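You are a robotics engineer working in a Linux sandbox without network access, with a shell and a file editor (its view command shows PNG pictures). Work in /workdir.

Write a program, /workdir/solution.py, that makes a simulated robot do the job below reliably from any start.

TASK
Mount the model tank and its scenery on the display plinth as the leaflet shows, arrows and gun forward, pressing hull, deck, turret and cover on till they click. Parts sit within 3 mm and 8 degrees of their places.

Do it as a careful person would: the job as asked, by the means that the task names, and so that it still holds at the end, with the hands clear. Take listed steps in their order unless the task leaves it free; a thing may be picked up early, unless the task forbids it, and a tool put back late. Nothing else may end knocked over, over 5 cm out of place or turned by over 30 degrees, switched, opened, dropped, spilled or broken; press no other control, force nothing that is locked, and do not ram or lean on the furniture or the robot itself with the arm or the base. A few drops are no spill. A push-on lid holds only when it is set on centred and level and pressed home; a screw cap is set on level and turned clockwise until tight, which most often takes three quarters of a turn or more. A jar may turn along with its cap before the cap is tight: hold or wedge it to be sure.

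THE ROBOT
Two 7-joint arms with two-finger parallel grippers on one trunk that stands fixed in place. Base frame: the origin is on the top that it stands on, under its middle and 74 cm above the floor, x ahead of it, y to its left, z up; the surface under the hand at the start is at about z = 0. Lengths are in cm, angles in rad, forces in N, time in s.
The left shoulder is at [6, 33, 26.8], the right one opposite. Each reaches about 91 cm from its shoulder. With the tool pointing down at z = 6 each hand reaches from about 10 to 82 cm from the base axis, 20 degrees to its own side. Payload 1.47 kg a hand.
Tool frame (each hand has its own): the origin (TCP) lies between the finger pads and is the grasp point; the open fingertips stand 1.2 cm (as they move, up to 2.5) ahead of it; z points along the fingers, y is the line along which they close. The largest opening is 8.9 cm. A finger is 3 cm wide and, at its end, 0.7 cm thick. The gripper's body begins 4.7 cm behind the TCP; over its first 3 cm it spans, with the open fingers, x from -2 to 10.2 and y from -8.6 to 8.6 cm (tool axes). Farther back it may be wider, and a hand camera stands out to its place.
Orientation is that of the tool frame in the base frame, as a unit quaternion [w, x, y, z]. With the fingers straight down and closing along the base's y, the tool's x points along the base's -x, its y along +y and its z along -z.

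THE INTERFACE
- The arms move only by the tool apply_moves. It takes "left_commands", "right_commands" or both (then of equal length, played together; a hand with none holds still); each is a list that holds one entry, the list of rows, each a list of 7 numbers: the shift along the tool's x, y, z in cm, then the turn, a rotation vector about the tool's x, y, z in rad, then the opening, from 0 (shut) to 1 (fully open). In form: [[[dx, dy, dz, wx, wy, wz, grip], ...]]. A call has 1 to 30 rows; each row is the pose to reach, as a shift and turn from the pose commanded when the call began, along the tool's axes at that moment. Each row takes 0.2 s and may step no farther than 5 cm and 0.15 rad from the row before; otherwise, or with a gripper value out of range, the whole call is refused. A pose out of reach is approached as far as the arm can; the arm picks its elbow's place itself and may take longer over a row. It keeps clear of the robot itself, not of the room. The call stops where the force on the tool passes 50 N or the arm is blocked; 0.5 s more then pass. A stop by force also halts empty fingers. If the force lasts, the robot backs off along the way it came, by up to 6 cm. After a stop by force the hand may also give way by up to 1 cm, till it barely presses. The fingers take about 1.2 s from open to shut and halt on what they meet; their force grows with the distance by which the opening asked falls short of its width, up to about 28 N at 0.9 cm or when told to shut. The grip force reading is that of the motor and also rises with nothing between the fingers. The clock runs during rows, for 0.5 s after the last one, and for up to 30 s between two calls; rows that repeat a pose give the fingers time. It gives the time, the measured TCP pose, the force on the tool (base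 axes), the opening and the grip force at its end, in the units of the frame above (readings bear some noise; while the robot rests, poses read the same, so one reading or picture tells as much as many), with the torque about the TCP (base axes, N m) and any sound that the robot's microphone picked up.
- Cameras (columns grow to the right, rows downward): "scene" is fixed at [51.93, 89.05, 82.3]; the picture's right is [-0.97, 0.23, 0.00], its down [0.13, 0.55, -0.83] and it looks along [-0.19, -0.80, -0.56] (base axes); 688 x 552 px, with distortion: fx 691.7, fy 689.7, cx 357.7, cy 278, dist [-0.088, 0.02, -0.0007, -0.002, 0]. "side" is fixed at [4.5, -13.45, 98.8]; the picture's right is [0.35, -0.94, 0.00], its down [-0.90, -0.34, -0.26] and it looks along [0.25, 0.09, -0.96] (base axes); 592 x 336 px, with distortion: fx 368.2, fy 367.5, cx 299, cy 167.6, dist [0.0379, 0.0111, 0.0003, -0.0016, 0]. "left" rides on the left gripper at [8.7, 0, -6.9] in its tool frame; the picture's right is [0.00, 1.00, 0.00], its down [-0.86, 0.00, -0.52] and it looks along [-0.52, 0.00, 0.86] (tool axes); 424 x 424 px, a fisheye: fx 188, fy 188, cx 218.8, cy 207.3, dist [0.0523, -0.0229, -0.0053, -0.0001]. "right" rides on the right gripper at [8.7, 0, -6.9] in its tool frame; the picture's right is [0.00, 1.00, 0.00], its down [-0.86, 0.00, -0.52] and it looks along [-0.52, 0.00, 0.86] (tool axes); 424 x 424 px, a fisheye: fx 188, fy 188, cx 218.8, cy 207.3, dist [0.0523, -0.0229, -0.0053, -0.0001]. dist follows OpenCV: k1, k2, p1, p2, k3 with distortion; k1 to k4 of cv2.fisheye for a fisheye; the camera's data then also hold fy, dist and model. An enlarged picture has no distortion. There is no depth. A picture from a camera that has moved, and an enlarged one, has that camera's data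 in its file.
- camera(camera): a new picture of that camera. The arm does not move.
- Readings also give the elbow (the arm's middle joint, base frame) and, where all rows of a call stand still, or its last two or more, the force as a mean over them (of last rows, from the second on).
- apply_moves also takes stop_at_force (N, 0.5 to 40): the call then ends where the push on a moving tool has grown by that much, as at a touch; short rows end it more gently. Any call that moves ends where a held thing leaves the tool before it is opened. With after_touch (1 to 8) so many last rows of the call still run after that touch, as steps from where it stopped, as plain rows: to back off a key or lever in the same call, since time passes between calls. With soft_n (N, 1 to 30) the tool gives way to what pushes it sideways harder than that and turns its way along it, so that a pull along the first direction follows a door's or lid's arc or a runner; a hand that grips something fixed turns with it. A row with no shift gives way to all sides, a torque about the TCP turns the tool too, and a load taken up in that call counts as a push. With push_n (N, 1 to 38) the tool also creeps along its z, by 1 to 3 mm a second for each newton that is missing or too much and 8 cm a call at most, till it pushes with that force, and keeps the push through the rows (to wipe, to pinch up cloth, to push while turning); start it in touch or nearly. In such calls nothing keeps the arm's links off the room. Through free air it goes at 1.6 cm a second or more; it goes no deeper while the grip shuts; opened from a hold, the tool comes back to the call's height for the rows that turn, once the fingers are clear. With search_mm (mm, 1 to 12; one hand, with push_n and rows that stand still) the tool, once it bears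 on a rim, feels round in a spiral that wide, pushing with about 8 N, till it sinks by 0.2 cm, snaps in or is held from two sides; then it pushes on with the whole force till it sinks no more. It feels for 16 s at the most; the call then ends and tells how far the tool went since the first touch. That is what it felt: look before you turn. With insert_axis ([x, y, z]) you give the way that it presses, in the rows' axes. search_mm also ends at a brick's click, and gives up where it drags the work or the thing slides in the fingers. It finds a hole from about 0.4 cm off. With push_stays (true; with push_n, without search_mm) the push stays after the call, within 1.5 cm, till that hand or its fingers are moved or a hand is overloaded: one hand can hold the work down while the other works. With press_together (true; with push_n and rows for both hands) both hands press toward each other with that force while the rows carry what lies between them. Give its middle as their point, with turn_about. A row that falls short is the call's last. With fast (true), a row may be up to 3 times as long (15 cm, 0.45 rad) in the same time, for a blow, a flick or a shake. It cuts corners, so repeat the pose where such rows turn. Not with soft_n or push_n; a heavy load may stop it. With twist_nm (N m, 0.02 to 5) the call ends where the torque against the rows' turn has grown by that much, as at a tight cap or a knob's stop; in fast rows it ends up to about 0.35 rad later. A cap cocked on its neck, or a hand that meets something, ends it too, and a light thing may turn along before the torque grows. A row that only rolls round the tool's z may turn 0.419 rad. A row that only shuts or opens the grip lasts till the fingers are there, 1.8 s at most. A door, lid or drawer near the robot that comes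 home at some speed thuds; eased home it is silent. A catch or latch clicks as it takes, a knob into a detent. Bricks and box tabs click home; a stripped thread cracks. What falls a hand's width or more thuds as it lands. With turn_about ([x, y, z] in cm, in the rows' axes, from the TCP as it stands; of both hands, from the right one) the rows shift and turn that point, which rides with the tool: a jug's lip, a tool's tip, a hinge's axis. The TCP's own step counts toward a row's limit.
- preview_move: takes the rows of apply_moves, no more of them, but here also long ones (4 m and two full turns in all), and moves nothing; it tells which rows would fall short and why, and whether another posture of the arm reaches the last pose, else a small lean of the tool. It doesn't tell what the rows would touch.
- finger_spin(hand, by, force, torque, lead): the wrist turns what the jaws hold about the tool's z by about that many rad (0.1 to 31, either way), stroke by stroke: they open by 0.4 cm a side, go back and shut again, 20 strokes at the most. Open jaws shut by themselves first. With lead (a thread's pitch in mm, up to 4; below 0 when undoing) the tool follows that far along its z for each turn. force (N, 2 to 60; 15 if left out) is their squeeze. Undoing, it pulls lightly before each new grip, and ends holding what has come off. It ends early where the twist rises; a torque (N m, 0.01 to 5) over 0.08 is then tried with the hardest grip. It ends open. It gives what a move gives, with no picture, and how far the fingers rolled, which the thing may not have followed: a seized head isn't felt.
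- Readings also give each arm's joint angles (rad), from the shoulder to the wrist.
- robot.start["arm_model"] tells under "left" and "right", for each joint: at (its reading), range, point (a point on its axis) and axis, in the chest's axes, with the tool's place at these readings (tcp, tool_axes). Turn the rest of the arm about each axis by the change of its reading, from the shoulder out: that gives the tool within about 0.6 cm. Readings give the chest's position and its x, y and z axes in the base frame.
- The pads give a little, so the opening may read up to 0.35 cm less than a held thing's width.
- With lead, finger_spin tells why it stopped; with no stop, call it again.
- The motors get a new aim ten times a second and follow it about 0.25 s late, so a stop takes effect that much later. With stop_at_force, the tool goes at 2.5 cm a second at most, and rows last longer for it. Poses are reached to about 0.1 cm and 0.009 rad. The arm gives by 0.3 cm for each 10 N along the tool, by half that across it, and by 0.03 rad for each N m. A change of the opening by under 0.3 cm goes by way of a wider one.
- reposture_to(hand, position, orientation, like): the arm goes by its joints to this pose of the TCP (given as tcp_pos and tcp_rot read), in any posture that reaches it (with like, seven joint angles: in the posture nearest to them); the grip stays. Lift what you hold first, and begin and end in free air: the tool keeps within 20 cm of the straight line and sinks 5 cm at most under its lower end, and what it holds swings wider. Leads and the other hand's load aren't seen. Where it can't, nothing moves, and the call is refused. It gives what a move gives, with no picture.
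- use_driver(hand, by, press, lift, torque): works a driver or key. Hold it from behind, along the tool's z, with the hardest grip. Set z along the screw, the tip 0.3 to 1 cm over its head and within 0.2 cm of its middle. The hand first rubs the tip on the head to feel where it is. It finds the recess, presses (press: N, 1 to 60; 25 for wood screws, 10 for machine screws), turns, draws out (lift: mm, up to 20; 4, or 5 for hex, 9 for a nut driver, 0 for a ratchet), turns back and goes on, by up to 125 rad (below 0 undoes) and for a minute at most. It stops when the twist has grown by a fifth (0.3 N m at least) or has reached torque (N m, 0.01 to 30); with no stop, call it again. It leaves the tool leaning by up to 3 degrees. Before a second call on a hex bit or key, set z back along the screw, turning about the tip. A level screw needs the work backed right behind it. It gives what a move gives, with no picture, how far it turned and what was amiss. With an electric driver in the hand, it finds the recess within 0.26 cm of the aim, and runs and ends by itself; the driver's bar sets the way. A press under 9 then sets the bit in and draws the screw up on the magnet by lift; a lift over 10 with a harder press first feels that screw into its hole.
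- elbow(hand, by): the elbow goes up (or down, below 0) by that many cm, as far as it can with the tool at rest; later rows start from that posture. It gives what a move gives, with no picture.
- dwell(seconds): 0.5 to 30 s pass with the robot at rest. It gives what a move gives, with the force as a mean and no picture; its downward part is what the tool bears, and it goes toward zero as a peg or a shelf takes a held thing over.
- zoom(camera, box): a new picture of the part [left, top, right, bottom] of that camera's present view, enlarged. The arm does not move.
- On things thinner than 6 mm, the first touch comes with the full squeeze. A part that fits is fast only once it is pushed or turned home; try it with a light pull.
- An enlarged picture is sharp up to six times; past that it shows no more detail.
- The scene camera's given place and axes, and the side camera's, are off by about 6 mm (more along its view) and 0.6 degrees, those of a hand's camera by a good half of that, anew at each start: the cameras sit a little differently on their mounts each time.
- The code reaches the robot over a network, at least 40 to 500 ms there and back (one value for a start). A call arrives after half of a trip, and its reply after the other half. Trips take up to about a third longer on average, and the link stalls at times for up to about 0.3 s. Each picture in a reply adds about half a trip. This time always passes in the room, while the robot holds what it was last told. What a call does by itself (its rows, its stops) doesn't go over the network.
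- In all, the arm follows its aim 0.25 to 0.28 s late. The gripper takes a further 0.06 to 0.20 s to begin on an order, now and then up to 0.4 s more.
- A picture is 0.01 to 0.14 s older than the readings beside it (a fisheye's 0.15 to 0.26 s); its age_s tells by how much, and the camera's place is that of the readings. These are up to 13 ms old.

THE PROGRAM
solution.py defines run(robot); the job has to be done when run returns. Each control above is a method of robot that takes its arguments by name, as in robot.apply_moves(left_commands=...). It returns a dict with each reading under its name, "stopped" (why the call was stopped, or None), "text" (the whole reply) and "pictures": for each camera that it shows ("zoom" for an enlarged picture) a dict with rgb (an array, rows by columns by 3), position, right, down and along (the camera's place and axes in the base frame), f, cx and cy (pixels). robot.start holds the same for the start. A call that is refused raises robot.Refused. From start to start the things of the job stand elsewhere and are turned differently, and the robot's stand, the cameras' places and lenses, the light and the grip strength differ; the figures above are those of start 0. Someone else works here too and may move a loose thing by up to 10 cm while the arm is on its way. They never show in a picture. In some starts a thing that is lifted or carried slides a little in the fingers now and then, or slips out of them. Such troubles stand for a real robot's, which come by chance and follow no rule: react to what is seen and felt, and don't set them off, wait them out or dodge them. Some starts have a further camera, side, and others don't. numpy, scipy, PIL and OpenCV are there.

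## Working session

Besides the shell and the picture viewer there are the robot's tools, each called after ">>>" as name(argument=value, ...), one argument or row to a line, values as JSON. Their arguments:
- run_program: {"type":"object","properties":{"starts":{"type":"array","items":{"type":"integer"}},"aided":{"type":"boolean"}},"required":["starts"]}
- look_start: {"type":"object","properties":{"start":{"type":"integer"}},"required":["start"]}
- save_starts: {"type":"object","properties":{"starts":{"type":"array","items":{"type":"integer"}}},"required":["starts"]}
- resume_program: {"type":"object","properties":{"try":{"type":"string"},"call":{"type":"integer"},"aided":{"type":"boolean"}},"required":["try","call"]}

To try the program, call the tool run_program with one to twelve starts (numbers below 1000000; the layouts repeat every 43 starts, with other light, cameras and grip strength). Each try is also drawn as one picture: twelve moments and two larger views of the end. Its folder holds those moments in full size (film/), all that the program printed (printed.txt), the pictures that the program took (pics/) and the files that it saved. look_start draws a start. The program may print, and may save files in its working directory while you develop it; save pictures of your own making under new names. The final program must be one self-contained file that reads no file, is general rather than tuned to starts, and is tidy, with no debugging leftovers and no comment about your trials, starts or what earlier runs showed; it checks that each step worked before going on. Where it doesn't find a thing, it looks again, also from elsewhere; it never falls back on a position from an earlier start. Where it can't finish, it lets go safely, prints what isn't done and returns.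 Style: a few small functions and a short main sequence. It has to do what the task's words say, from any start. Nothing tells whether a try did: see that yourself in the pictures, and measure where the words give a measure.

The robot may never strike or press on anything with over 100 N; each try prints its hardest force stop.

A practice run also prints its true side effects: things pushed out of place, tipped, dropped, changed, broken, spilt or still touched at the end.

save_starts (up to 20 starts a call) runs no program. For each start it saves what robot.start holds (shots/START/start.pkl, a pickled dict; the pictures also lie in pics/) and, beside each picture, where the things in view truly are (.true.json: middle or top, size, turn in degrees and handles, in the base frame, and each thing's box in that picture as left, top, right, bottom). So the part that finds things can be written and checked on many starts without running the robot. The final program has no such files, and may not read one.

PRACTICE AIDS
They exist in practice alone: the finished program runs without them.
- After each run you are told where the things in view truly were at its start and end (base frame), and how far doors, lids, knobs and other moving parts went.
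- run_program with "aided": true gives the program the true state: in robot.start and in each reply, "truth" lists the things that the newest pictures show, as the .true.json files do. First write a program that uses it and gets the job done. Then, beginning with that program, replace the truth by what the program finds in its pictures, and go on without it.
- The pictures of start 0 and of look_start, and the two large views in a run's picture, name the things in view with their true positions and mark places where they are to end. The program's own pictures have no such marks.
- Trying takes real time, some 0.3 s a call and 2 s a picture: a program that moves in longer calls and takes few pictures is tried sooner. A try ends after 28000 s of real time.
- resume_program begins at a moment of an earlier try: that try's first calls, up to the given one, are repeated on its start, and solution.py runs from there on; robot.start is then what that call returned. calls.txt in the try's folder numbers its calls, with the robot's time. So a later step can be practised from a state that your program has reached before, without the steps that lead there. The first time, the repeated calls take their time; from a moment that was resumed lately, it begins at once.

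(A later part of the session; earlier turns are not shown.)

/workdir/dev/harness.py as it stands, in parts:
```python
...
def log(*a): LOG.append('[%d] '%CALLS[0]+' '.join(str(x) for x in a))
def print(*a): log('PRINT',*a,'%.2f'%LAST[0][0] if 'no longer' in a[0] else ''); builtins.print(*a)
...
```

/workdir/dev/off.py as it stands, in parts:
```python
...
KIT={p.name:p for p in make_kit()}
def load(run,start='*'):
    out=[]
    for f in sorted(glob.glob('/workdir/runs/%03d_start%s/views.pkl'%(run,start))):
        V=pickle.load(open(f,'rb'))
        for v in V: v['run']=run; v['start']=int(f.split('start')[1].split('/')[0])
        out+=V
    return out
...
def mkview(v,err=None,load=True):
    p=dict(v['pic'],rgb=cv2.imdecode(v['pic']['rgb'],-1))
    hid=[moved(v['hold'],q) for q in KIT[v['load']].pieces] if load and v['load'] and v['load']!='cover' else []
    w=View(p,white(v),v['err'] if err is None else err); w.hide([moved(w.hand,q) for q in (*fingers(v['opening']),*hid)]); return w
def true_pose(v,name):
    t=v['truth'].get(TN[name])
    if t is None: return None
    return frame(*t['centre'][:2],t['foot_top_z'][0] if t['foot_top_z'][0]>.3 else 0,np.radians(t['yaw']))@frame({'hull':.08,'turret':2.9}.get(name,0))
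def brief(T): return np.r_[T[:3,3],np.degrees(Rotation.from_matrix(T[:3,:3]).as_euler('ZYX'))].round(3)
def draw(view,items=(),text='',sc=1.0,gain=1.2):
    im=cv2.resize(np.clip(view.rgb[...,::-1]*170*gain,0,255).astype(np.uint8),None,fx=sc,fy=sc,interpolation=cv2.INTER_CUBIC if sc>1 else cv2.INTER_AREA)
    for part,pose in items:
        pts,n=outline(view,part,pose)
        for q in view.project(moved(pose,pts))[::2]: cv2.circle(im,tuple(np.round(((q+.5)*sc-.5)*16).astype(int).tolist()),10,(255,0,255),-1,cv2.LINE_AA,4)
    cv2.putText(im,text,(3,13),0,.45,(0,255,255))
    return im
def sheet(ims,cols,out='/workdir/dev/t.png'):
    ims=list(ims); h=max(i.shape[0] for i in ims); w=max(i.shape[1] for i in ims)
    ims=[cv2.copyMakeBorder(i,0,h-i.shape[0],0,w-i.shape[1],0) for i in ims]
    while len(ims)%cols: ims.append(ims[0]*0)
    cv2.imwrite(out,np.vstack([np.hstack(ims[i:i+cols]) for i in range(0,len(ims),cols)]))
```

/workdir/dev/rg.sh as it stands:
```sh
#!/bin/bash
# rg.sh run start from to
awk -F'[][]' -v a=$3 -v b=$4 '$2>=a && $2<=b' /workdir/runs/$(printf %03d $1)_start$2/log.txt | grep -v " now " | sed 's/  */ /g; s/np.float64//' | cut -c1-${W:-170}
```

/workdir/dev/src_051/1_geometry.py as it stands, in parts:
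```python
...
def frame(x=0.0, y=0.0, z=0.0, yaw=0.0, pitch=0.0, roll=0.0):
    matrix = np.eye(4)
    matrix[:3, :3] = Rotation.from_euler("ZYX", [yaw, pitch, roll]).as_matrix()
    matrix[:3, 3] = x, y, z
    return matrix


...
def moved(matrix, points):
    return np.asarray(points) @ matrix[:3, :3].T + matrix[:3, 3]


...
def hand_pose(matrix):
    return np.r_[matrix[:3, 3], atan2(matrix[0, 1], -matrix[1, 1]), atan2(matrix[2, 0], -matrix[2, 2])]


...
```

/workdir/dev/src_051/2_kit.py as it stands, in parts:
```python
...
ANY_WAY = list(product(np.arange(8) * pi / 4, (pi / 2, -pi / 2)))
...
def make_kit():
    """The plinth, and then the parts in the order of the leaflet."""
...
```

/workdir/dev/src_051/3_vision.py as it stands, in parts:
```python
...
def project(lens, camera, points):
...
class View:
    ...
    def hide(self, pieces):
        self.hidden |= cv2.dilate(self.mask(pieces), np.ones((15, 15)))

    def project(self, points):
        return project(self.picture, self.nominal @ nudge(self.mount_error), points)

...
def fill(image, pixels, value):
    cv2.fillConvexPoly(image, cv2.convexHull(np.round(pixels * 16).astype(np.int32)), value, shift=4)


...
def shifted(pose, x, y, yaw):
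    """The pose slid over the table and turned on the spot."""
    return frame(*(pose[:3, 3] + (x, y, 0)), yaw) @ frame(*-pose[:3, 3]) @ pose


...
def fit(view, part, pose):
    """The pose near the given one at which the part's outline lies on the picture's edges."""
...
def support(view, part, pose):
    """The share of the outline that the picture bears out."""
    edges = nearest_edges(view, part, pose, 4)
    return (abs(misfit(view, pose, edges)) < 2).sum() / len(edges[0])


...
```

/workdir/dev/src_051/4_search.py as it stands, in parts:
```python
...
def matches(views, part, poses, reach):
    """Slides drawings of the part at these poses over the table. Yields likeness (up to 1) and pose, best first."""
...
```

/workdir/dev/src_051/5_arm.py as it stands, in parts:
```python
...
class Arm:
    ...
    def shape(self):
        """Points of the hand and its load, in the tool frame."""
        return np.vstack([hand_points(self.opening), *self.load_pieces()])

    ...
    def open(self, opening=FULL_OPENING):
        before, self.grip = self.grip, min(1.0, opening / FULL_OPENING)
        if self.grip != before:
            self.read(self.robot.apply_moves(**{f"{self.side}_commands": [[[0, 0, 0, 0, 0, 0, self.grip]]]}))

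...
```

```bash
cd /workdir/dev; ./rg.sh 51 193 120 325 | grep -v "MOVED\|measure" | cut -c1-200; sed -n 139,142p ../runs/051_start193/calls.txt | cut -c1-400
```

```text
[120] DONE name plate ('off', [0.01, 0.05, 0.0, 0.0], 'tilt', 0)
[120] ===== drums t 318.5
[121] choose 9 ('right', [49.47, -48.27, 3.23, -2.71, 0.0], [24.79, -24.24, 4.53, 1.38, 0.0], (1.1))
[131] picked w 0.84 8.8 0.5
[138] touch 0.48 [0.1, 0.7, 0.5] 0 ('off', [0.05, 0.35, 0.5, 0.0], 'tilt', 1)
[140] touch 0.40 [0.3, -0.3, 0.9] 0 ('off', [0.1, 0.05, 0.4, 0.0], 'tilt', 0)
[141] right [ 24.55 -24.4 4.48] F [1.4, 0.3, 2.7] w 0.84 None ['SHORT']
[141] PRINT Setback: the right arm fell short. 
[142] right [ 24.56 -24.41 10.52] F [0.2, -0.2, 0.2] w 0.51 stopped in row 7 (right hand): the held thing left the tool; the comma 
[142] PRINT Setback: the drums slipped out of the fingers. 
[147] WARN untangled right
[153] inspect drums [ 24. -24.] 0.97 ('err', [-0.07, -0.06, 0.25, -0.0])
[154] choose 18 ('right', [24.44, -24.42, 4.78, 1.4, 0.0], [32.78, -22.66, 3.27, 1.57, 0.0], (2.4))
[165] picked w 0.88 8.6 0.53
[168] touch 0.18 [0.4, 0.7, 0.6] 0 ('off', [3.29, -7.95, -1.3, 10.0], 'tilt', 0)
[170] put_down [ 32.78 -22.62 0.04 90. -2.44 0. ] ([32.8, -22.5, 0.9], 90.0, 0, [0.0, 1.8])
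[177] inspect drums [ 33. -23.] 0.96 ('err', [-0.09, -0.08, 0.0, 0.0])
[182] choose 9 ('right', [32.88, -22.59, 3.23, 1.57, 0.0], [24.41, -24.35, 4.53, 1.4, 0.0], (2.6))
[187] PRINT Setback: the drums did not show at the expected place. 
[196] inspect drums [ 33. -23.] 0.90 ('err', [-0.17, -0.02, 0.0, 0.0])
[201] choose 9 ('right', [32.82, -22.67, 3.23, -1.57, 0.0], [24.44, -24.4, 4.53, 1.4, 0.0], (2.7))
[213] picked w 0.88 9.1 0.53
[216] SLID drums [ 0.11 -0.2 -0.15 -1. ] hand tilt 0.00 z 10.6 tilt 0
[219] right [ 24.1 -24.24 5.83] F [0.0, 0.2, -1.0] w 0.85 None ['SHORT']
[219] PRINT Setback: the right arm fell short. 
[222] WARN untangled right
[225] touch -0.19 [-0.2, -0.1, 0.4] 0 ('off', [3.29, -7.95, -1.3, 10.0], 'tilt', 0)
[227] put_down [ 32.79 -22.44 0. 89.92 0. 0. ] ([32.6, -22.5, 0.9], 90.0, 0, [0.0, 1.8])
[235] inspect drums [ 32. -22.] 0.95 ('err', [-0.1, -0.03, 0.0, 0.0])
[253] calibrated left [ 0.547 0.359 -0.406 0. -0.002 0.003] ('err', [0.14, -0.1, 0.0, -0.22])
[254] choose 9 ('left', [32.63, -22.6, 3.49, -1.57, 0.21], [24.41, -24.37, 4.79, -1.74, 0.21], (2.9))
[264] picked w 0.85 8.9 0.51
[270] touch 0.47 [-0.1, 0.2, 1.1] 0 ('off', [-0.07, 0.19, 0.5, -0.0], 'tilt', 1)
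[272] touch 0.41 [0.0, 1.2, 0.2] 0 ('off', [-0.02, -0.11, 0.4, -0.0], 'tilt', 1)
[273] wiggle 18 -0.02 0
[274] touch -0.02 [-0.5, -1.2, 1.6] 0 ('off', [0.06, 0.01, 0.0, -0.0], 'tilt', 0)
[277] DONE drums ('off', [0.06, 0.01, 0.0, -0.0], 'tilt', 0)
[277] ===== tree t 726.8
[280] choose 9 ('right', [43.06, -13.5, 3.46, 2.79, -0.21], [21.99, -23.69, 4.76, -0.18, -0.21], (2.4))
[291] picked w 1.99 16.3 1.37
[297] touch 0.49 [-1.0, -0.2, 0.4] 0 ('off', [0.1, -0.57, 0.5, -143.0], 'tilt', 0)
[299] touch 0.49 [-0.2, 0.2, 0.0] 0 ('off', [0.04, -0.27, 0.5, -143.0], 'tilt', 0)
[300] wiggle 18 0.47 0
[301] touch 0.47 [0.3, 0.5, -0.7] 0 ('off', [0.04, -0.27, 0.5, -143.0], 'tilt', 0)
[302] wiggle 28 -0.02 0
[303] touch -0.02 [-0.3, 0.4, 0.5] 0 ('off', [-0.01, 0.07, 0.0, -142.0], 'tilt', 0)
[306] DONE tree ('off', [0.01, -0.03, 0.0, -142.0], 'tilt', 0)
[306] ===== hull t 808.5
[314] preview right row 18 (row 18: the arm would meet the robot's body; short by 1.1 cm and 0.0 rad;
[314] preview right row 18 (row 18: the arm would meet the robot's body; short by 2.1 cm and 0.0 rad;
[314] preview right row 18 (row 18: the arm would meet the robot's body; short by 0.7 cm and 0.0 rad;
[316] WARN untangled right
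[316] preview right row 18 (row 18: the arm would meet the robot's body; short by 1.1 cm and 0.0 rad;
[316] preview right row 18 (row 18: the arm would meet the robot's body; short by 2.1 cm and 0.0 rad;
[316] preview right row 18 (row 18: the arm would meet the robot's body; short by 0.9 cm and 0.0 rad;
[316] preview right row 9 (row 9: joint 4 at its end (1 is at the shoulder); short by 2.1 cm and 0.0 
[316] preview right row 9 (row 9: joint 4 at its end (1 is at the shoulder); short by 2.4 cm and 0.0 
[316] preview right row 18 (row 18: joint 2, 4 at its end (1 is at the shoulder); short by 1.9 cm and
[316] preview right row 18 (row 18: joint 2, 4 at its end (1 is at the shoulder); short by 1.9 cm and
[316] choose 9 ('right', [13.75, -50.82, 3.37, -2.18, 0.73], [22.0, -31.38, 5.17, -1.76, 0.73], (8.7))
[319] WARN elbow right [-16.02, -53.2, 29.3] [12.99, -50.67, 10.04] [0.586, -1.567, -1.049, 3.163, -1.375, 2.222, 2.641]
[320] WARN elbow right [-12.62, -55.31, 21.0] [13.09, -50.7, 8.68] [0.698, -1.822, -1.267, 3.164, -1.566, 2.508, 2.683]
[320] right [ 13.09 -50.7 8.68] F [0.1, 0.1, 0.2] w 5.62 None ['SHORT']
[320] PRINT Setback: the right arm fell short. 
[321] WARN elbow right [-12.72, -54.94, 21.03] [13.08, -50.67, 8.68] [0.7, -1.822, -1.265, 3.161, -1.56, 2.508, 2.69]
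[322] WARN elbow right [-12.33, -56.0, 21.73] [13.07, -50.63, 9.98] [0.737, -1.813, -1.164, 3.143, -1.454, 2.508, 2.716]
[323] WARN elbow right [-12.33, -56.0, 21.73] [13.06, -50.63, 9.97] [0.737, -1.812, -1.164, 3.143, -1.454, 2.508, 2.716]
[324] WARN elbow right [-11.59, -56.49, 27.5] [13.1, -50.66, 15.33] [0.798, -1.669, -0.827, 3.039, -1.119, 2.433, 2.721]
[325] WARN untangled right
139 340.3 s apply_moves
140 342.6 s apply_moves
141 349.6 s apply_moves
142 352.6 s apply_moves
```

```bash
cd /workdir/dev; ./rg.sh 51 196 236 280 | cut -c1-170; echo; ./rg.sh 51 207 205 340 | grep -v "MOVED clear\|MOVED model" | cut -c1-150
```

```text
[236] SLID deck [ 0.05 -0.08 0.03 -8. ] hand tilt -0.38 z 10.7 tilt 0
[238] light grip 4.1
[239] MOVED model deck [24.7, -23.3, 5.0] -92.0 -> [24.7, -23.4, 3.8] -92.0 0
[239] touch -0.01 [-0.3, -0.2, 0.6] 2 ('off', [-0.05, -0.09, 0.03, -1.0], 'tilt', 0)
[243] DONE deck ('off', [-0.05, -0.09, 0.03, -1.0], 'tilt', 0)
[243] ===== turret t 558.8
[244] choose 9 ('right', [45.34, -31.03, 2.92, 0.61, 0.0], [24.75, -23.04, 6.82, -1.6, 0.0], (2.4))
[246] measure turret 0.94 fit moved 0.04 ('err', [0.04, 0.02, 0.0, -0.24])
[248] WARN guard [ 0.02 -0.12 5.31] 4 F [0.7, 0.7, -0.4]
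[248] PRINT Setback: the fingers met something on their way down to the turret. 
[257] inspect turret [ 45. -31.] 0.94 ('err', [-0.22, 0.08, 0.0, -0.0])
[259] measure plinth 0.92 fit moved 0.11 ('err', [-0.04, -0.12, 0.0, -0.58])
[261] WARN in_seat name plate 0.58 ('off', [0.03, -0.02, 0.0, 0.0], 'tilt', 0)
[264] choose 9 ('right', [45.25, -31.59, 2.92, -2.53, 0.0], [24.66, -23.19, 6.82, 1.54, 0.0], (3.4))
[267] measure turret 0.94 fit moved 0.07 ('err', [-0.03, 0.08, 0.0, -0.14])
[270] measure turret 0.94 fit moved 0.01 ('err', [-0.05, 0.08, 0.0, -0.17])
[274] MOVED model turret [43.1, -33.2, 0.7] 35.0 -> [43.2, -33.3, 1.6] 35.0 0
[275] picked w 3.43 28.0 2.81
[278] measure plinth 0.59 fit moved 0.08 ('err', [-0.07, -0.05, 0.0, -0.54])

[208] DONE deck ('off', [-0.09, -0.05, 0.03, 0.0], 'tilt', 0)
[208] ===== turret t 422.7
[209] choose 9 ('right', [15.92, -55.04, 3.34, 0.0, -0.52], [20.83, -26.49, 7.24, -1.11, -0.52], (4.3))
[211] measure turret 0.95 fit moved 0.19 ('err', [-0.15, 0.04, 0.0, -0.01])
[214] measure turret 0.89 fit moved 0.13 ('err', [0.14, 0.09, 0.0, 0.19])
[219] picked w 3.44 27.8 2.82
[220] SLID turret [ 0.06 -0.02 0.09 15. ] hand tilt -0.25 z 12.5 tilt 15
[221] measure plinth 0.90 fit moved 0.14 ('err', [-0.09, -0.09, 0.0, -0.41])
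[222] SLID turret [ -0.1 -0.08 0.05 -15. ] hand tilt -0.52 z 10.8 tilt 0
[224] light grip 4.3
[225] touch 0.40 [0.3, 1.0, 0.1] 2 ('off', [-0.19, 0.02, 0.0, 0.0], 'tilt', 7)
[226] wiggle 18 0.41 2
[227] touch 0.38 [0.0, -1.2, 2.0] 2 ('off', [-0.24, -0.07, 0.0, 0.0], 'tilt', 7)
[228] wiggle 28 0.35 2
[229] touch 0.35 [0.4, -0.6, 0.1] 2 ('off', [-0.32, -0.08, 0.0, -1.0], 'tilt', 8)
[233] touch 0.61 [-0.2, 0.3, 0.0] 2 ('off', [-0.28, 0.01, 0.0, -1.0], 'tilt', 8)
[235] PRESSED turret 2 ('off', [-0.28, 0.01, 0.0, -1.0], 'tilt', 8)
[237] light grip 28.1
[241] measure plinth 0.90 fit moved 0.03 ('err', [-0.06, -0.08, 0.0, -0.2])
[245] touch 0.56 [-0.9, 0.1, 0.9] 3 ('off', [-0.01, 0.05, 0.0, -2.0], 'tilt', 0)
[249] DONE turret ('off', [-0.01, 0.05, 0.0, -2.0], 'tilt', 0)
[249] ===== cover t 500.6
[250] choose 9 ('right', [33.71, -6.89, 5.59, 1.48, -0.52], [20.51, -25.78, 6.59, -1.1, -0.52], (3.4))
[252] PRINT Setback: the cover did not show at the expected place. 
[261] inspect cover [39. -9.] 0.85 ('err', [0.09, 0.1, 0.0, 178.0])
[263] measure plinth 0.95 fit moved 0.04 ('err', [-0.05, -0.12, 0.0, -0.22])
[268] choose 9 ('right', [39.21, -9.19, 5.59, 1.57, -0.52], [20.47, -25.81, 6.59, -1.1, -0.52], (3.4))
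[270] measure cover 0.83 fit moved 0.39 ('err', [0.44, -0.08, 0.0, 179.17])
[273] measure cover 0.47 fit moved 0.60 ('err', [0.63, 0.08, 0.0, 179.89])
[278] picked w 5.8 27.6 5.18
[279] SLID cover [-0.06 -0.02 0.01 16. ] hand tilt -0.25 z 15.5 tilt 16
[280] measure plinth 0.89 fit moved 0.05 ('err', [-0.08, -0.07, 0.0, -0.21])
[281] SLID cover [ 0.06 -0.08 -0.03 -16. ] hand tilt -0.52 z 13.0 tilt 0
[283] light grip 4.6
[284] touch 0.71 [-0.7, 0.1, -1.3] 3 ('off', [0.54, -0.05, 0.6, 180.0], 'tilt', 1)
[285] wiggle 18 0.43 3
[286] touch 0.42 [0.3, 0.1, 0.5] 3 ('off', [0.45, -0.0, 0.0, 180.0], 'tilt', 2)
[287] wiggle 28 0.37 3
[288] touch 0.35 [-0.8, -0.2, 1.1] 3 ('off', [0.31, -0.05, 0.0, 180.0], 'tilt', 2)
[292] touch 0.63 [0.4, 0.0, 1.9] 3 ('off', [0.31, -0.05, 0.0, 180.0], 'tilt', 2)
[294] PRESSED cover 3 ('off', [0.31, -0.05, 0.0, 180.0], 'tilt', 2)
[296] light grip 27.2
[299] SLID cover [ 0.01 -0.01 -0.03 11. ] hand tilt -0.25 z 15.5 tilt 13
[300] measure plinth 0.87 fit moved 0.06 ('err', [-0.04, -0.1, 0.0, -0.07])
[301] SLID cover [ -0.04 0.03 0.11 -11. ] hand tilt -0.52 z 13.0 tilt 2
[303] light grip 4.6
[304] touch 0.99 [0.4, 0.2, 0.2] 3 ('off', [0.81, 0.04, 0.0, 180.0], 'tilt', 6)
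[305] MOVED display plinth [20.6, -25.9, 1.2] -63.0 -> [20.7, -26.1, 1.2] -63.0 0
[305] wiggle 18 0.68 3
[306] touch 0.15 [-0.3, 0.5, 0.8] 3 ('off', [0.58, 0.04, 0.0, 180.0], 'tilt', 2)
[307] MOVED display plinth [20.7, -26.2, 1.2] -63.0 -> [20.9, -26.2, 1.2] -63.0 0
[307] wiggle 28 0.02 3
[308] touch -0.00 [1.4, 0.3, 1.0] 3 ('off', [0.4, -0.09, 0.0, 180.0], 'tilt', 2)
[312] touch 0.66 [-0.2, -0.1, 0.9] 3 ('off', [0.4, -0.09, 0.0, 180.0], 'tilt', 2)
[314] PRESSED cover 3 ('off', [0.4, -0.09, 0.0, 180.0], 'tilt', 2)
[316] light grip 26.9
[319] SLID cover [-0.02 0.05 -0.05 11. ] hand tilt -0.25 z 15.5 tilt 13
[320] measure plinth 0.89 fit moved 0.09 ('err', [-0.07, -0.04, 0.0, -0.3])
[321] SLID cover [ 0.07 0.05 -0.02 -11. ] hand tilt -0.52 z 13.0 tilt 2
[323] light grip 7.1
[325] touch 0.09 [-0.4, -0.2, 0.2] 3 ('off', [0.27, 0.09, 0.0, 180.0], 'tilt', 2)
[326] wiggle 18 0.09 3
[327] touch 0.08 [-1.0, 0.1, 0.9] 3 ('off', [0.22, -0.0, 0.0, 180.0], 'tilt', 2)
[328] MOVED display plinth [20.7, -26.3, 1.2] -63.0 -> [20.9, -26.5, 1.2] -63.0 0
[328] wiggle 28 -0.28 3
[329] touch -0.24 [1.1, 0.3, 1.4] 3 ('off', [0.0, -0.0, 0.1, 180.0], 'tilt', 1)
[333] touch 0.19 [-0.5, -0.8, 0.5] 4 ('off', [0.0, -0.0, 0.0, 180.0], 'tilt', 0)
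[335] PRESSED cover 4 ('off', [0.0, -0.0, 0.0, 180.0], 'tilt', 0)
[338] DONE cover ('off', [0.0, -0.0, 0.0, 180.0], 'tilt', 0)
[339] PRINT All parts are mounted. 
[339] END real 665 cpu 42 pics 78
```

```bash
cd /workdir/dev; sed -n '/===== hull/,/===== deck/p' ../runs/051_start191/log.txt | grep -v "MOVED track" | sed 's/  */ /g' | cut -c1-150
```

```text
[242] ===== hull t 503.7
[246] measure plinth 0.95 fit moved 0.08 ('err', [-0.05, 0.03, 0.0, -0.47])
[251] choose 9 ('right', [23.88, -48.95, 2.98, -0.61, 0.0], [28.59, -37.0, 4.78, 0.1, 0.0], np.float64(0.3))
[253] measure hull 0.94 fit moved 0.51 ('err', [-0.45, 0.04, 0.0, 0.01])
[256] measure hull 0.94 fit moved 0.74 ('err', [-0.63, 0.07, 0.0, -0.02])
[261] picked w 4.06 20.8 3.44
[263] measure plinth 0.74 fit moved 0.01 ('err', [-0.04, 0.01, 0.0, -0.52])
[266] light grip 4.8
[267] touch 0.18 [-0.1, 0.2, 0.6] 0 ('off', [0.63, -0.05, 0.2, -0.0], 'tilt', 0)
[268] wiggle 18 0.17 0
[269] touch 0.16 [0.0, -0.2, 0.2] 0 ('off', [0.74, 0.04, 0.1, -0.0], 'tilt', 1)
[270] wiggle 28 0.13 0
[271] touch 0.13 [-0.6, 0.4, 0.1] 0 ('off', [0.84, 0.03, 0.1, -0.0], 'tilt', 1)
[275] touch 0.32 [-1.1, 0.3, 1.5] 0 ('off', [0.84, 0.03, -0.1, -0.0], 'tilt', 2)
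[277] PRESSED hull 0 ('off', [0.84, 0.03, -0.1, -0.0], 'tilt', 2)
[279] light grip 21.6
[283] measure plinth 0.72 fit moved 0.30 ('err', [-0.01, 0.02, 0.0, -0.25])
[286] light grip 3.5
[287] touch 0.11 [0.2, -0.1, 0.3] 0 ('off', [1.04, 0.01, -0.1, -0.0], 'tilt', 2)
[288] wiggle 18 0.09 0
[289] touch 0.08 [-0.1, 0.7, 0.6] 0 ('off', [1.03, -0.09, -0.1, -0.0], 'tilt', 2)
[290] wiggle 28 0.06 0
[291] touch 0.05 [0.4, -0.1, -0.2] 0 ('off', [1.04, 0.01, -0.1, -0.0], 'tilt', 2)
[295] touch 0.28 [0.3, -0.2, 0.2] 0 ('off', [1.13, -0.1, -0.1, -0.0], 'tilt', 2)
[297] PRESSED hull 0 ('off', [1.03, -0.09, -0.1, -0.0], 'tilt', 2)
[299] light grip 21.1
[303] measure plinth 0.74 fit moved 0.01 ('err', [-0.02, 0.02, 0.0, -0.33])
[305] SLID hull [ 0.01 0.07 0.56 -1. ] hand tilt 0.00 z 5.9 tilt 1
[306] light grip 2.7
[307] touch 0.83 [-0.3, 0.6, 0.3] 0 ('off', [0.42, -0.13, 0.2, -0.0], 'tilt', 0)
[308] wiggle 18 0.79 0
[309] touch 0.56 [0.2, 0.4, 0.7] 0 ('off', [0.62, -0.15, 0.0, -0.0], 'tilt', 2)
[310] MOVED display plinth [27.5, -37.2, 1.2] 6.0 -> [27.0, -37.4, 1.2] 6.0 0
[310] wiggle 28 0.46 0
[311] touch 0.37 [-0.7, 0.3, 0.2] 0 ('off', [1.04, 0.01, -0.1, -0.0], 'tilt', 2)
[315] touch 0.30 [-0.1, 0.4, 1.1] 0 ('off', [0.94, 0.02, -0.1, -0.0], 'tilt', 2)
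[317] PRESSED hull 0 ('off', [0.94, 0.02, -0.1, -0.0], 'tilt', 2)
[319] light grip 21.2
[321] PRINT Setback: the hull did not go into its seat. 
[325] touch 0.18 [-0.3, 0.2, -0.2] 0 ('off', [-5.0, -11.47, -1.8, -39.0], 'tilt', 2)
[327] put_down [ 23.68 -48.84 0. -33.02 0. 0. ] ([24.0, -49.2, 0.9], -33.0, 0, [0.0, 1.8])
[334] inspect hull [ 24. -49.] 0.93 ('err', [0.02, 0.08, 0.0, -2.0])
[336] measure plinth 0.95 fit moved 0.08 ('err', [0.01, 0.08, 0.0, -0.27])
[341] choose 9 ('right', [24.13, -49.18, 3.24, -0.61, -0.21], [27.85, -37.23, 5.04, 0.1, -0.21], np.float64(1.6))
[343] measure hull 0.94 fit moved 0.11 ('err', [-0.01, 0.04, 0.0, 0.07])
[346] measure hull 0.94 fit moved 0.11 ('err', [-0.01, 0.07, 0.0, 0.03])
[351] picked w 4.13 13.0 3.51
[353] measure plinth 0.78 fit moved 0.02 ('err', [0.0, 0.1, 0.0, -0.42])
[356] light grip 3.4
[357] touch 0.15 [-0.5, -1.4, 0.7] 0 ('off', [0.04, 0.02, 0.1, -0.0], 'tilt', 0)
[358] wiggle 18 0.12 0
[359] touch 0.11 [-0.1, -0.1, 0.6] 0 ('off', [0.04, 0.02, 0.1, -0.0], 'tilt', 0)
[360] wiggle 28 -0.52 1
[364] DONE hull ('off', [0.14, 0.01, 0.0, -0.0], 'tilt', 0)
[364] ===== deck t 761.0
```

```bash
cd /workdir/dev; cat > m1.py <<'EOF'
import sys,glob,re,collections,numpy as np
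R=collections.defaultdict(list)
for f in sorted(glob.glob('/workdir/runs/0[45]*_start*/log.txt')):
    if int(f.split('/')[-2][:3])<int(sys.argv[1]): continue
    for l in open(f):
        m=re.match(r"\[(\d+)\] measure (.*) ([\d.]+) fit moved ([\d.]+) \('err', \[(.*?)\]",l)
        if m:
            e=[float(x) for x in m[5].split(',')]; R[m[2]].append((np.hypot(*e[:2]),float(m[4]),float(m[3]),f.split('/')[-2],m[1],e[:2]))
for k,v in R.items():
    print(k,len(v),np.percentile([x[0] for x in v],[50,90,97,100]).round(2))
    for x in sorted(v,reverse=True):
        if x[0]>.3 or x[1]>.45: print('    err %.2f moved %.2f like %.2f'%x[:3],*x[3:])
EOF
python3 m1.py 44 | head -90
cat > m2.py <<'EOF'
from off import *
ims=[]
for r,s,c,n in [(51,191,253,'hull'),(51,191,256,'hull'),(51,207,270,'cover'),(51,207,273,'cover')]:
    v=[v for v in load(r,s) if v['call']==c][0]; w=mkview(v); P=KIT[n]; T=true_pose(v,n)
    f=fit(w,P,T); print(brief(inv(T)@f),support(w,P,f),support(w,P,T))
    ims.append(draw(w,[(P,f)],n,sc=600/w.rgb.shape[1]))
sheet(ims,2)
EOF
python3 m2.py
```

```text
wall 101 [0.11 0.17 0.21 0.26]
    err 0.18 moved 0.65 like 0.73 046_start28 67 [0.18, 0.01]
plinth 560 [0.09 0.14 0.18 4.07]
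    err 4.07 moved 3.98 like 0.86 046_start33 121 [-4.07, 0.14]
    err 0.57 moved 0.60 like 0.71 050_start111 397 [-0.55, 0.13]
name plate 99 [0.11 0.2  0.25 0.26]
drums 113 [0.11 0.23 0.28 0.39]
    err 0.39 moved 0.12 like 0.94 050_start110 128 [-0.38, -0.07]
    err 0.31 moved 0.04 like 0.94 051_start110 126 [-0.3, -0.07]
tree 101 [0.1  0.18 0.23 0.42]
    err 0.42 moved 0.12 like 0.94 045_start30 143 [-0.41, -0.08]
hull 162 [0.12 0.24 0.34 0.63]
    err 0.63 moved 0.74 like 0.94 051_start191 256 [-0.63, 0.07]
    err 0.46 moved 0.53 like 0.94 046_start39 160 [-0.46, 0.01]
    err 0.45 moved 0.51 like 0.94 051_start191 253 [-0.45, 0.04]
    err 0.36 moved 0.38 like 0.95 051_start193 368 [-0.33, -0.14]
    err 0.34 moved 0.31 like 0.93 045_start18 167 [-0.34, 0.04]
    err 0.34 moved 0.26 like 0.94 045_start5 423 [0.34, -0.04]
    err 0.34 moved 0.21 like 0.95 050_start111 301 [-0.33, 0.07]
    err 0.30 moved 0.06 like 0.95 051_start101 185 [-0.3, 0.03]
    err 0.30 moved 0.12 like 0.95 051_start214 193 [-0.3, -0.01]
deck 143 [0.1  0.16 0.2  0.38]
    err 0.38 moved 0.22 like 0.93 045_start23 237 [-0.38, -0.02]
    err 0.35 moved 0.19 like 0.94 050_start105 231 [-0.35, 0.03]
turret 137 [0.08 0.13 0.17 0.27]
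cover 147 [0.17 0.31 0.43 0.64]
    err 0.64 moved 0.60 like 0.47 051_start207 273 [0.63, 0.08]
    err 0.59 moved 0.61 like 0.72 051_start196 289 [0.58, 0.13]
    err 0.56 moved 0.61 like 0.71 044_start13 294 [-0.55, -0.09]
    err 0.46 moved 0.70 like 0.73 046_start38 305 [0.46, 0.05]
    err 0.45 moved 0.39 like 0.83 051_start207 270 [0.44, -0.08]
    err 0.41 moved 0.56 like 0.72 046_start38 302 [0.41, 0.03]
    err 0.40 moved 0.52 like 0.72 044_start13 291 [-0.39, -0.07]
    err 0.38 moved 0.44 like 0.71 045_start20 230 [0.35, -0.16]
    err 0.37 moved 0.42 like 0.59 051_start189 259 [0.37, -0.03]
    err 0.36 moved 0.04 like 0.50 051_start197 258 [0.36, 0.04]
    err 0.34 moved 0.51 like 0.65 046_start32 363 [-0.32, -0.11]
    err 0.33 moved 0.29 like 0.52 047_start77 210 [0.33, -0.0]
    err 0.33 moved 0.04 like 0.74 045_start5 585 [-0.29, -0.15]
    err 0.32 moved 0.39 like 0.67 047_start70 298 [-0.27, 0.18]
    err 0.32 moved 0.05 like 0.74 046_start36 511 [0.26, 0.18]
    err 0.30 moved 0.50 like 0.75 047_start81 168 [-0.3, 0.03]
[0.095 0.041 0.    0.016 0.    0.   ] 0.6870967741935484 0.4096774193548387
[-0.084  0.074  0.    -0.032  0.     0.   ] 0.6578947368421053 0.08187134502923976
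[ 0.437 -0.084  0.    -0.821  0.     0.   ] 0.4229607250755287 0.27184466019417475
[ 0.615  0.085  0.    -0.096  0.     0.   ] 0.40298507462686567 0.2710843373493976
```

View /workdir/dev/t.png

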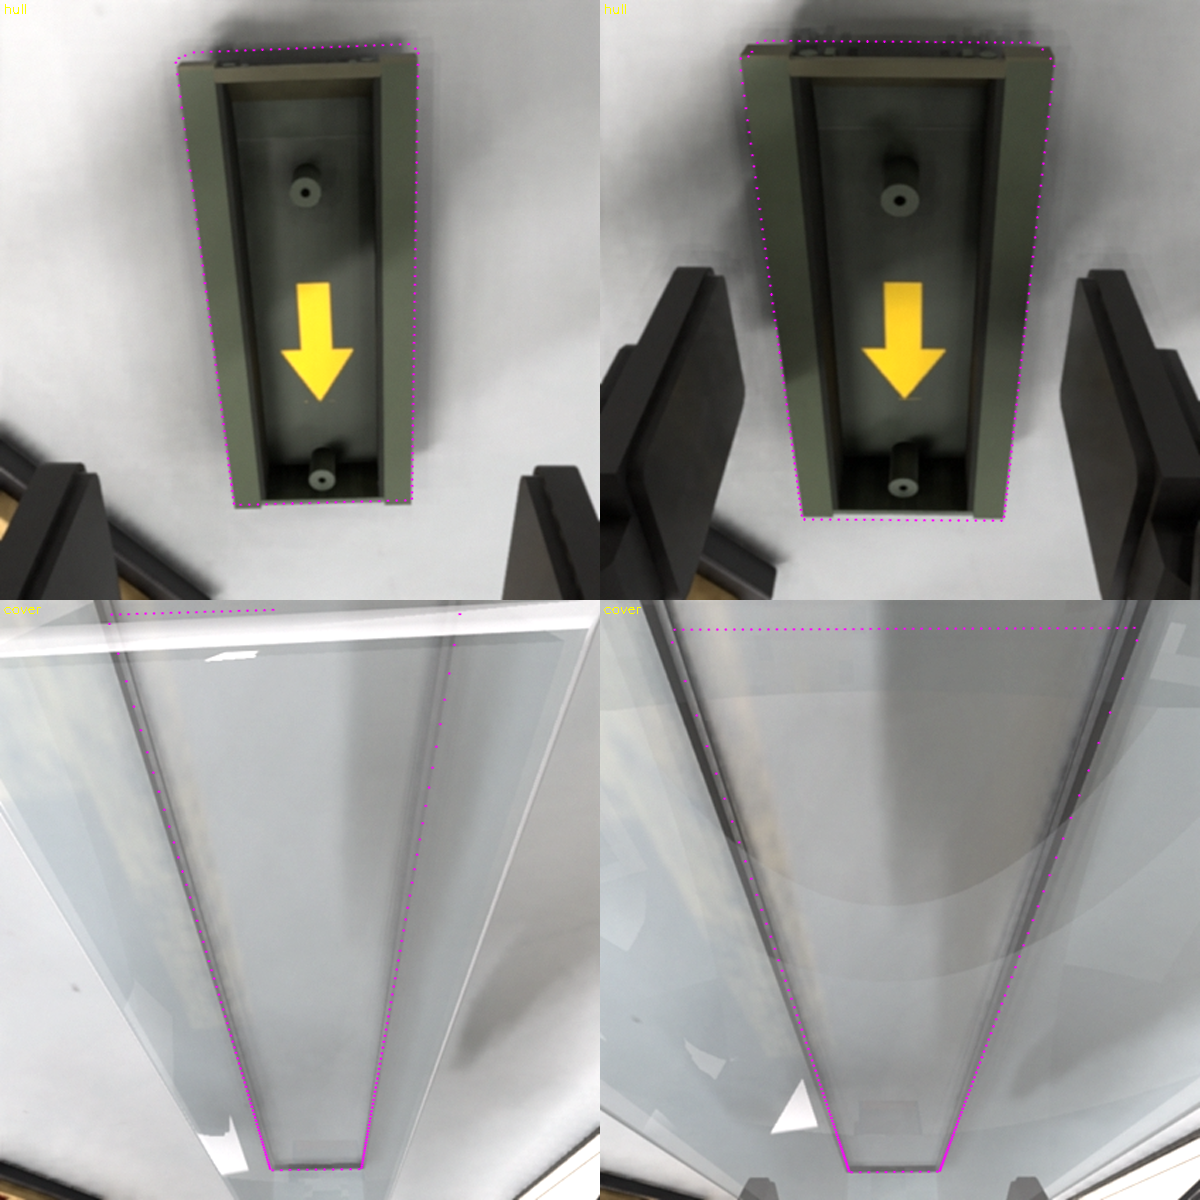

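```bash
cd /workdir/dev; ls ../runs/*/views.pkl | cut -d/ -f3 | cut -c1-3 | uniq -c; nproc; df -h /workdir | tail -1; cat > m3.py <<'EOF'
from off import *
from multiprocessing import Pool
cv2.setNumThreads(1)
def one(f):
    r,s=int(f.split('/')[-2][:3]),int(f.split('start')[1].split('/')[0]); out=[]
    calls={int(l[1:l.index(']')]):l.split('measure ')[1].split(' 0.')[0] for l in open(f.replace('views.pkl','log.txt')) if '] measure ' in l and "'err'" in l}
    for v in load(r,s):
        if v['call'] not in calls or 'measure' not in v['stack']: continue
        K=make_kit(); P=[p for p in K if p.name==calls[v['call']]][0]; T=true_pose(v,P.name); TP=true_pose(v,'plinth'); seats={}
        if T[2,3]>.1: continue
        for q in K[1:-1]:
            t=true_pose(v,q.name)
            if t is not None and TP is not None and norm((inv(TP)@t)[:3,3]-q.seat)<.5: seats[q]=frame(*q.seat,round(hand_pose(inv(TP)@t)[3]/pi)*pi+pi)
        model=K[0].paints+[(moved(s_,p),c) for q,s_ in seats.items() for p,c in q.paints]
        w=mkview(v); prior=v['poses'][P.name]; pp=v['poses']['plinth']
        if P is K[0]: P.paints=model
        else:
            for piece,c in model: fill(w.backdrop,w.project(moved(pp,piece)),c)
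        l,p=next(matches([w],P,[shifted(prior,0,0,t) for t in np.radians([0] if P.ways is ANY_WAY else range(-8,9,2))],(2.5,2.5)))
        w.hide([moved(pp@s_,x) for q,s_ in seats.items() for x in q.pieces])
        try: fs=[fit(w,P,x) for x in (p,prior)]; su=[support(w,P,x) for x in fs]
        except Setback: continue
        out.append(dict(r=r,s=s,call=v['call'],name=P.name,T=T,prior=prior,match=p,l=l,fs=fs,su=su,stack=v['stack'],load=v['load'],hand=w.hand))
    return out
F=[f for f in sorted(glob.glob('/workdir/runs/*/views.pkl')) if int(f.split('/')[-2][:3])>=44]
R=sum(Pool(2).map(one,F,1),[]); pickle.dump(R,open('meas.pkl','wb')); print(len(R))
EOF
time python3 m3.py
cat > m4.py <<'EOF'
from off import *
R=pickle.load(open('meas.pkl','rb'))
for n in KIT:
    D=[d for d in R if d['name']==n and ('approach' not in d['stack'] and 'review' not in d['stack'])]
    print(n,len(D))
    def show(t,f):
        e=np.array([(inv(d['T'])[:2,:2]@(f(d['match'][:2,3],d['fs'][int(np.argmax(d['su']))][:2,3],d)-d['T'][:2,3])) for d in D])
        print('   %-9s'%t,np.percentile(norm(e,axis=1),[50,90,97,100]).round(2),'rms',np.sqrt((e**2).mean(0)).round(3))
    show('match',lambda m,f,d:m); show('fit',lambda m,f,d:f)
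    for c in (.15,.25): show('clamp%.2f'%c,lambda m,f,d:m+(f-m)*min(1,c/(norm(f-m)+1e-9)))
    show('mean',lambda m,f,d:(m+f)/2)
EOF
python3 m4.py
```

```text
      1 023
      1 024
      1 025
      3 026
      4 027
      3 028
     12 029
      6 030
      1 031
      1 032
      1 033
      1 034
      1 035
      1 036
     10 037
      1 038
      8 039
      2 040
      2 041
      1 042
      6 043
      2 044
     12 045
     11 046
     12 047
      8 048
      5 050
     12 051
2
/dev/vda        252G  7.4G   74G  10% /
1556
plinth 404
   match     [0.1  0.19 0.27 0.37] rms [0.086 0.096]
   fit       [0.08 0.14 0.19 0.62] rms [0.076 0.073]
   clamp0.15 [0.09 0.14 0.19 0.27] rms [0.065 0.077]
   clamp0.25 [0.08 0.14 0.19 0.36] rms [0.067 0.073]
   mean      [0.09 0.16 0.19 0.37] rms [0.071 0.078]
wall 50
   match     [0.1  0.21 0.27 0.83] rms [0.163 0.063]
   fit       [0.12 0.19 0.23 0.26] rms [0.119 0.061]
   clamp0.15 [0.12 0.19 0.25 0.68] rms [0.15  0.061]
   clamp0.25 [0.12 0.19 0.25 0.58] rms [0.142 0.061]
   mean      [0.1  0.19 0.26 0.5 ] rms [0.131 0.061]
name plate 49
   match     [0.11 0.23 0.26 0.34] rms [0.126 0.075]
   fit       [0.12 0.22 0.25 0.26] rms [0.119 0.075]
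   clamp0.15 [0.12 0.22 0.25 0.26] rms [0.119 0.075]
   clamp0.25 [0.12 0.22 0.25 0.26] rms [0.119 0.075]
   mean      [0.12 0.21 0.26 0.3 ] rms [0.121 0.075]
drums 54
   match     [0.12 0.25 0.28 0.33] rms [0.127 0.076]
   fit       [0.14 0.23 0.26 0.27] rms [0.125 0.079]
   clamp0.15 [0.14 0.23 0.26 0.27] rms [0.125 0.079]
   clamp0.25 [0.14 0.23 0.26 0.27] rms [0.125 0.079]
   mean      [0.12 0.24 0.26 0.3 ] rms [0.125 0.077]
tree 50
   match     [0.11 0.24 0.32 0.34] rms [0.113 0.101]
   fit       [0.1  0.19 0.27 0.51] rms [0.115 0.089]
   clamp0.15 [0.1  0.19 0.27 0.45] rms [0.11  0.091]
   clamp0.25 [0.1  0.19 0.27 0.51] rms [0.115 0.089]
   mean      [0.12 0.21 0.28 0.41] rms [0.109 0.091]
hull 69
   match     [0.13 0.2  0.28 0.32] rms [0.126 0.068]
   fit       [0.13 0.28 0.34 0.63] rms [0.169 0.061]
   clamp0.15 [0.11 0.24 0.28 0.3 ] rms [0.133 0.063]
   clamp0.25 [0.12 0.26 0.29 0.34] rms [0.142 0.062]
   mean      [0.11 0.2  0.26 0.31] rms [0.124 0.063]
deck 67
   match     [0.1  0.19 0.21 0.28] rms [0.096 0.074]
   fit       [0.1  0.17 0.32 0.38] rms [0.117 0.062]
   clamp0.15 [0.1  0.17 0.28 0.32] rms [0.106 0.062]
   clamp0.25 [0.1  0.17 0.32 0.38] rms [0.117 0.062]
   mean      [0.09 0.16 0.26 0.28] rms [0.094 0.066]
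turret 66
   match     [0.08 0.15 0.23 0.46] rms [0.1   0.051]
   fit       [0.08 0.14 0.17 0.27] rms [0.083 0.048]
   clamp0.15 [0.08 0.14 0.16 0.31] rms [0.084 0.049]
   clamp0.25 [0.08 0.14 0.17 0.21] rms [0.082 0.048]
   mean      [0.07 0.13 0.16 0.27] rms [0.076 0.048]
cover 73
   match     [0.16 0.23 0.28 0.34] rms [0.126 0.106]
   fit       [0.17 0.29 0.45 0.64] rms [0.175 0.106]
   clamp0.15 [0.15 0.23 0.28 0.36] rms [0.124 0.101]
   clamp0.25 [0.17 0.23 0.3  0.36] rms [0.137 0.105]
   mean      [0.14 0.23 0.28 0.35] rms [0.13  0.094]
real	1m59.199s
user	3m44.060s
sys	0m6.962s
```

```bash
cd /workdir/dev; python3 - <<'EOF'
from off import *
v=load(51,196)[-1]; print(v['truth']['display case leaflet'])
EOF
grep -h "WARN guard" ../runs/04[5-9]*/log.txt ../runs/05*/log.txt /dev/null | wc -l; grep "WARN guard" ../runs/04[5-9]*/log.txt ../runs/05*/log.txt | sed 's/  */ /g; s/.*runs.//; s/.log.txt//' | cut -c1-120; ./rg.sh 51 110 278 285
```

```text
{'name': 'display case leaflet', 'centre': [54.5, -5.6, 13.3], 'size': [42.0, 19.3, 26.5], 'yaw': -88.0, 'tilt': 0, 'foot_top_z': [0.0, 26.5]}
36
045_start1:[91] WARN guard [ 0.11 -0.22 0.25] 4 F [-0.2, 0.4, 0.5]
045_start1:[107] WARN guard [0.1 0.04 0.18] 3 F [0.4, -0.5, -0.6]
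045_start16:[487] WARN guard [ 0.21 -0.08 0.07] 4 F [-0.2, 0.4, 0.8]
045_start16:[507] WARN guard [-0.08 0.03 0.11] 4 F [-0.1, 0.5, 0.6]
045_start16:[528] WARN guard [-0.12 -0.1 0.06] 4 F [0.3, -0.2, 0.5]
045_start4:[214] WARN guard [-0.11 0.12 0.39] 3 F [-0.2, -0.7, 0.3]
045_start5:[597] WARN guard [ 0.19 -0.07 0.34] 3 F [-0.3, 0.1, 0.0]
046_start27:[531] WARN guard [0.04 0.01 1.72] 4 F [-0.7, -1.1, 1.5]
046_start27:[697] WARN guard [0.19 0.06 1.7 ] 4 F [0.4, -0.4, 1.5]
046_start28:[425] WARN guard [-0.04 -0.06 2.03] 4 F [0.1, 0.3, 1.5]
046_start28:[544] WARN guard [0.03 0.46 0.26] 3 F [-0.7, 0.2, -1.2]
046_start28:[567] WARN guard [-0.02 -0.17 0.15] 3 F [0.7, -0.3, -0.2]
046_start28:[715] WARN guard [-0.08 -0.24 0.13] 3 F [-0.2, 0.1, -0.2]
046_start28:[739] WARN guard [0.06 1.26 0.35] 3 F [-0.1, 0.5, -0.6]
046_start28:[890] WARN guard [ 0.07 -0.45 0.1 ] 3 F [0.2, 0.8, -0.1]
046_start28:[992] WARN guard [-0.03 -0.2 0.14] 3 F [-0.4, -0.1, 0.4]
046_start32:[345] WARN guard [-0.03 -0. 1.93] 4 F [-0.7, -1.8, 1.1]
046_start34:[639] WARN guard [-0.09 -0.03 2.68] 4 F [0.3, 0.9, 2.1]
046_start36:[749] WARN guard [-0.13 -0.02 1.17] 4 F [0.6, -0.6, 2.6]
046_start36:[921] WARN guard [-0.01 0.07 1.45] 4 F [-0.4, -1.0, 0.6]
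046_start36:[979] WARN guard [-0.02 0.01 1.86] 4 F [0.2, 0.4, 0.2]
046_start36:[1121] WARN guard [-0.02 0.08 1.47] 4 F [0.6, -0.8, 1.9]
046_start38:[604] WARN guard [-0.05 -0. 1.93] 4 F [0.4, -0.9, 0.8]
046_start38:[747] WARN guard [0.06 0.23 1.8 ] 4 F [0.1, 1.1, 1.3]
046_start38:[825] WARN guard [0.03 0.01 1.89] 4 F [-0.5, -0.4, 0.5]
046_start38:[918] WARN guard [0.09 1.05 0.49] 3 F [0.6, 0.0, -0.5]
047_start33:[113] WARN guard [ 0.07 -0.08 3. ] 4 F [-1.2, -0.1, 0.5]
047_start34:[421] WARN guard [0.03 0.03 0.84] 3 F [-0.9, 0.4, 0.3]
047_start70:[92] WARN guard [-0.09 -0.02 0.45] 4 F [0.3, -0.2, 1.2]
047_start77:[243] WARN guard [-0.17 -0.16 0.87] 3 F [0.0, -0.5, 0.6]
050_start103:[207] WARN guard [0.1 0.05 1.79] 4 F [-0.1, -0.2, 0.5]
050_start103:[229] WARN guard [-0.03 -0.09 0.33] 3 F [-0.3, 0.3, 0.5]
050_start103:[251] WARN guard [0.02 0.04 0.27] 3 F [0.5, 0.3, 0.7]
050_start110:[324] WARN guard [0.08 0.02 5.53] 4 F [-0.4, 1.0, 1.2]
051_start110:[284] WARN guard [0.06 0. 5.71] 4 F [0.9, -0.9, -0.4]
051_start196:[248] WARN guard [ 0.02 -0.12 5.31] 4 F [0.7, 0.7, -0.4]
[279] DONE deck ('off', [-0.05, 0.01, 0.03, -1.0], 'tilt', 0)
[279] ===== turret t 591.6
[280] choose 9 ('right', [45.5, -31.23, 2.92, 0.61, 0.0], [24.57, -23.12, 6.82, -1.59, 0.0], (2.4))
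[282] measure turret 0.94 fit moved 0.10 ('err', [-0.09, -0.01, 0.0, 0.04])
[284] WARN guard [0.06 0. 5.71] 4 F [0.9, -0.9, -0.4]
[284] PRINT Setback: the fingers met something on their way down to the turret. 
```

```bash
cd /workdir/dev; cat pl.py; cat layouts.py | cut -c1-200 | head -20; cat q1.py
```

```text
# offline planner check on all layouts with true poses
from off import *
import json
from multiprocessing import Pool
class R:
    Refused=KeyError
def things(s):
    T={}
    for f in glob.glob('/workdir/shots/%d/pics/*.true.json'%s):
        J=json.load(open(f)); J=J if isinstance(J,list) else J.get('things',J)
        for t in J: T[t['name']]=t
    return T
def mkjob(s):
    r=R(); r.start=pickle.load(open('/workdir/shots/%d/start.pkl'%s,'rb')); j=Job(r); v=dict(truth=things(s))
    for p in j.kit:
        p.pose=true_pose(v,p.name); p.known=True; p.lost=False
        if p.pose is not None: j.places.append(p.pose[:2,3])
    return j
def one(s):
    j=mkjob(s); out=[]
    if j.plinth.pose is None: return s,'no plinth'
    for p in j.parts:
        if p.pose is None: out.append('?'); continue
        c,a,k=j.ranked(p,p.pose,j.onward(p,p.pose))[0]; t='%s%.1f'%(a.side[0],c)
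        if c>7:
            c2,a2,k2=j.ranked(p,p.pose,shifts(p,j.handy_places(p)))[0]
            t='[%s %s %s: %s%.1f'%(p.name,brief(p.pose)[[0,1,3]].round(),t,a2.side[0],c2)
            if min(c,c2)>7.5:
                for c3,a3,k3 in j.ranked(p,p.pose,drags(p,j.open_places(p)))[:1]: t+=' drag %s%.1f %s %s'%(a3.side[0],c3,hand_pose(p.pose@k3.grip).round(1),(k3.goal-p.pose)[:2,3].round(1))
            t+=']'
        out.append(t); j.seats[p]=inv(j.plinth.pose)@k.goal
    return s,brief(j.plinth.pose)[[0,1,3]].round(),' '.join(out)
if __name__=='__main__':
    for r in Pool().map(one,[int(a) for a in sys.argv[1:]] or range(43)): print(*r)

LAYOUTS={0: {'plinth': [29.6, -13.4], 'wall': [33.8, 7.0], 'name plate': [43.3, -4.6], 'drums': [19.9, -2.7], 'tree': [48.4, -7.3], 'hull': [8.2, -18.5], 'deck': [22.1, -27.9], 'turret': [43.6, -27.7]
def layout(): return min(LAYOUTS,key=lambda s:np.median([norm(np.subtract(c,TRUTH[TN[k]]["centre"][:2])) for k,c in LAYOUTS[s].items() if TN[k] in TRUTH]))
from pl import *
import time
for lay,pl,rest in ((27,(31.9,-22.1,26),1),(34,(32.7,12.4,0),2),(38,(36.7,0,119),1),(36,(26.7,15,-6),1),(28,(40,10,44),2)):
    j=mkjob(lay); p=j.parts[7]
    for q in j.parts[:7]: j.seats[q]=frame(*q.seat)
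    p.pose=frame(*pl[:2],0,np.radians(pl[2]))@p.rests()[rest]; t=time.time()
    for step in range(4):
        if upright(p.pose): break
        o=j.ranked(p,p.pose,j.onward(p,p.pose)); name='onward'
        if not o or o[0][0]>9: o=j.ranked(p,p.pose,shifts(p,j.handy_places(p))); name='shift'
        c,a,k=o[0]; print(lay,name,a.side,round(c,1),hand_pose(p.pose@k.grip).round(1),hand_pose(k.goal@k.grip).round(1),p.on_table(),round(time.time()-t,1)); p.pose=k.goal
```

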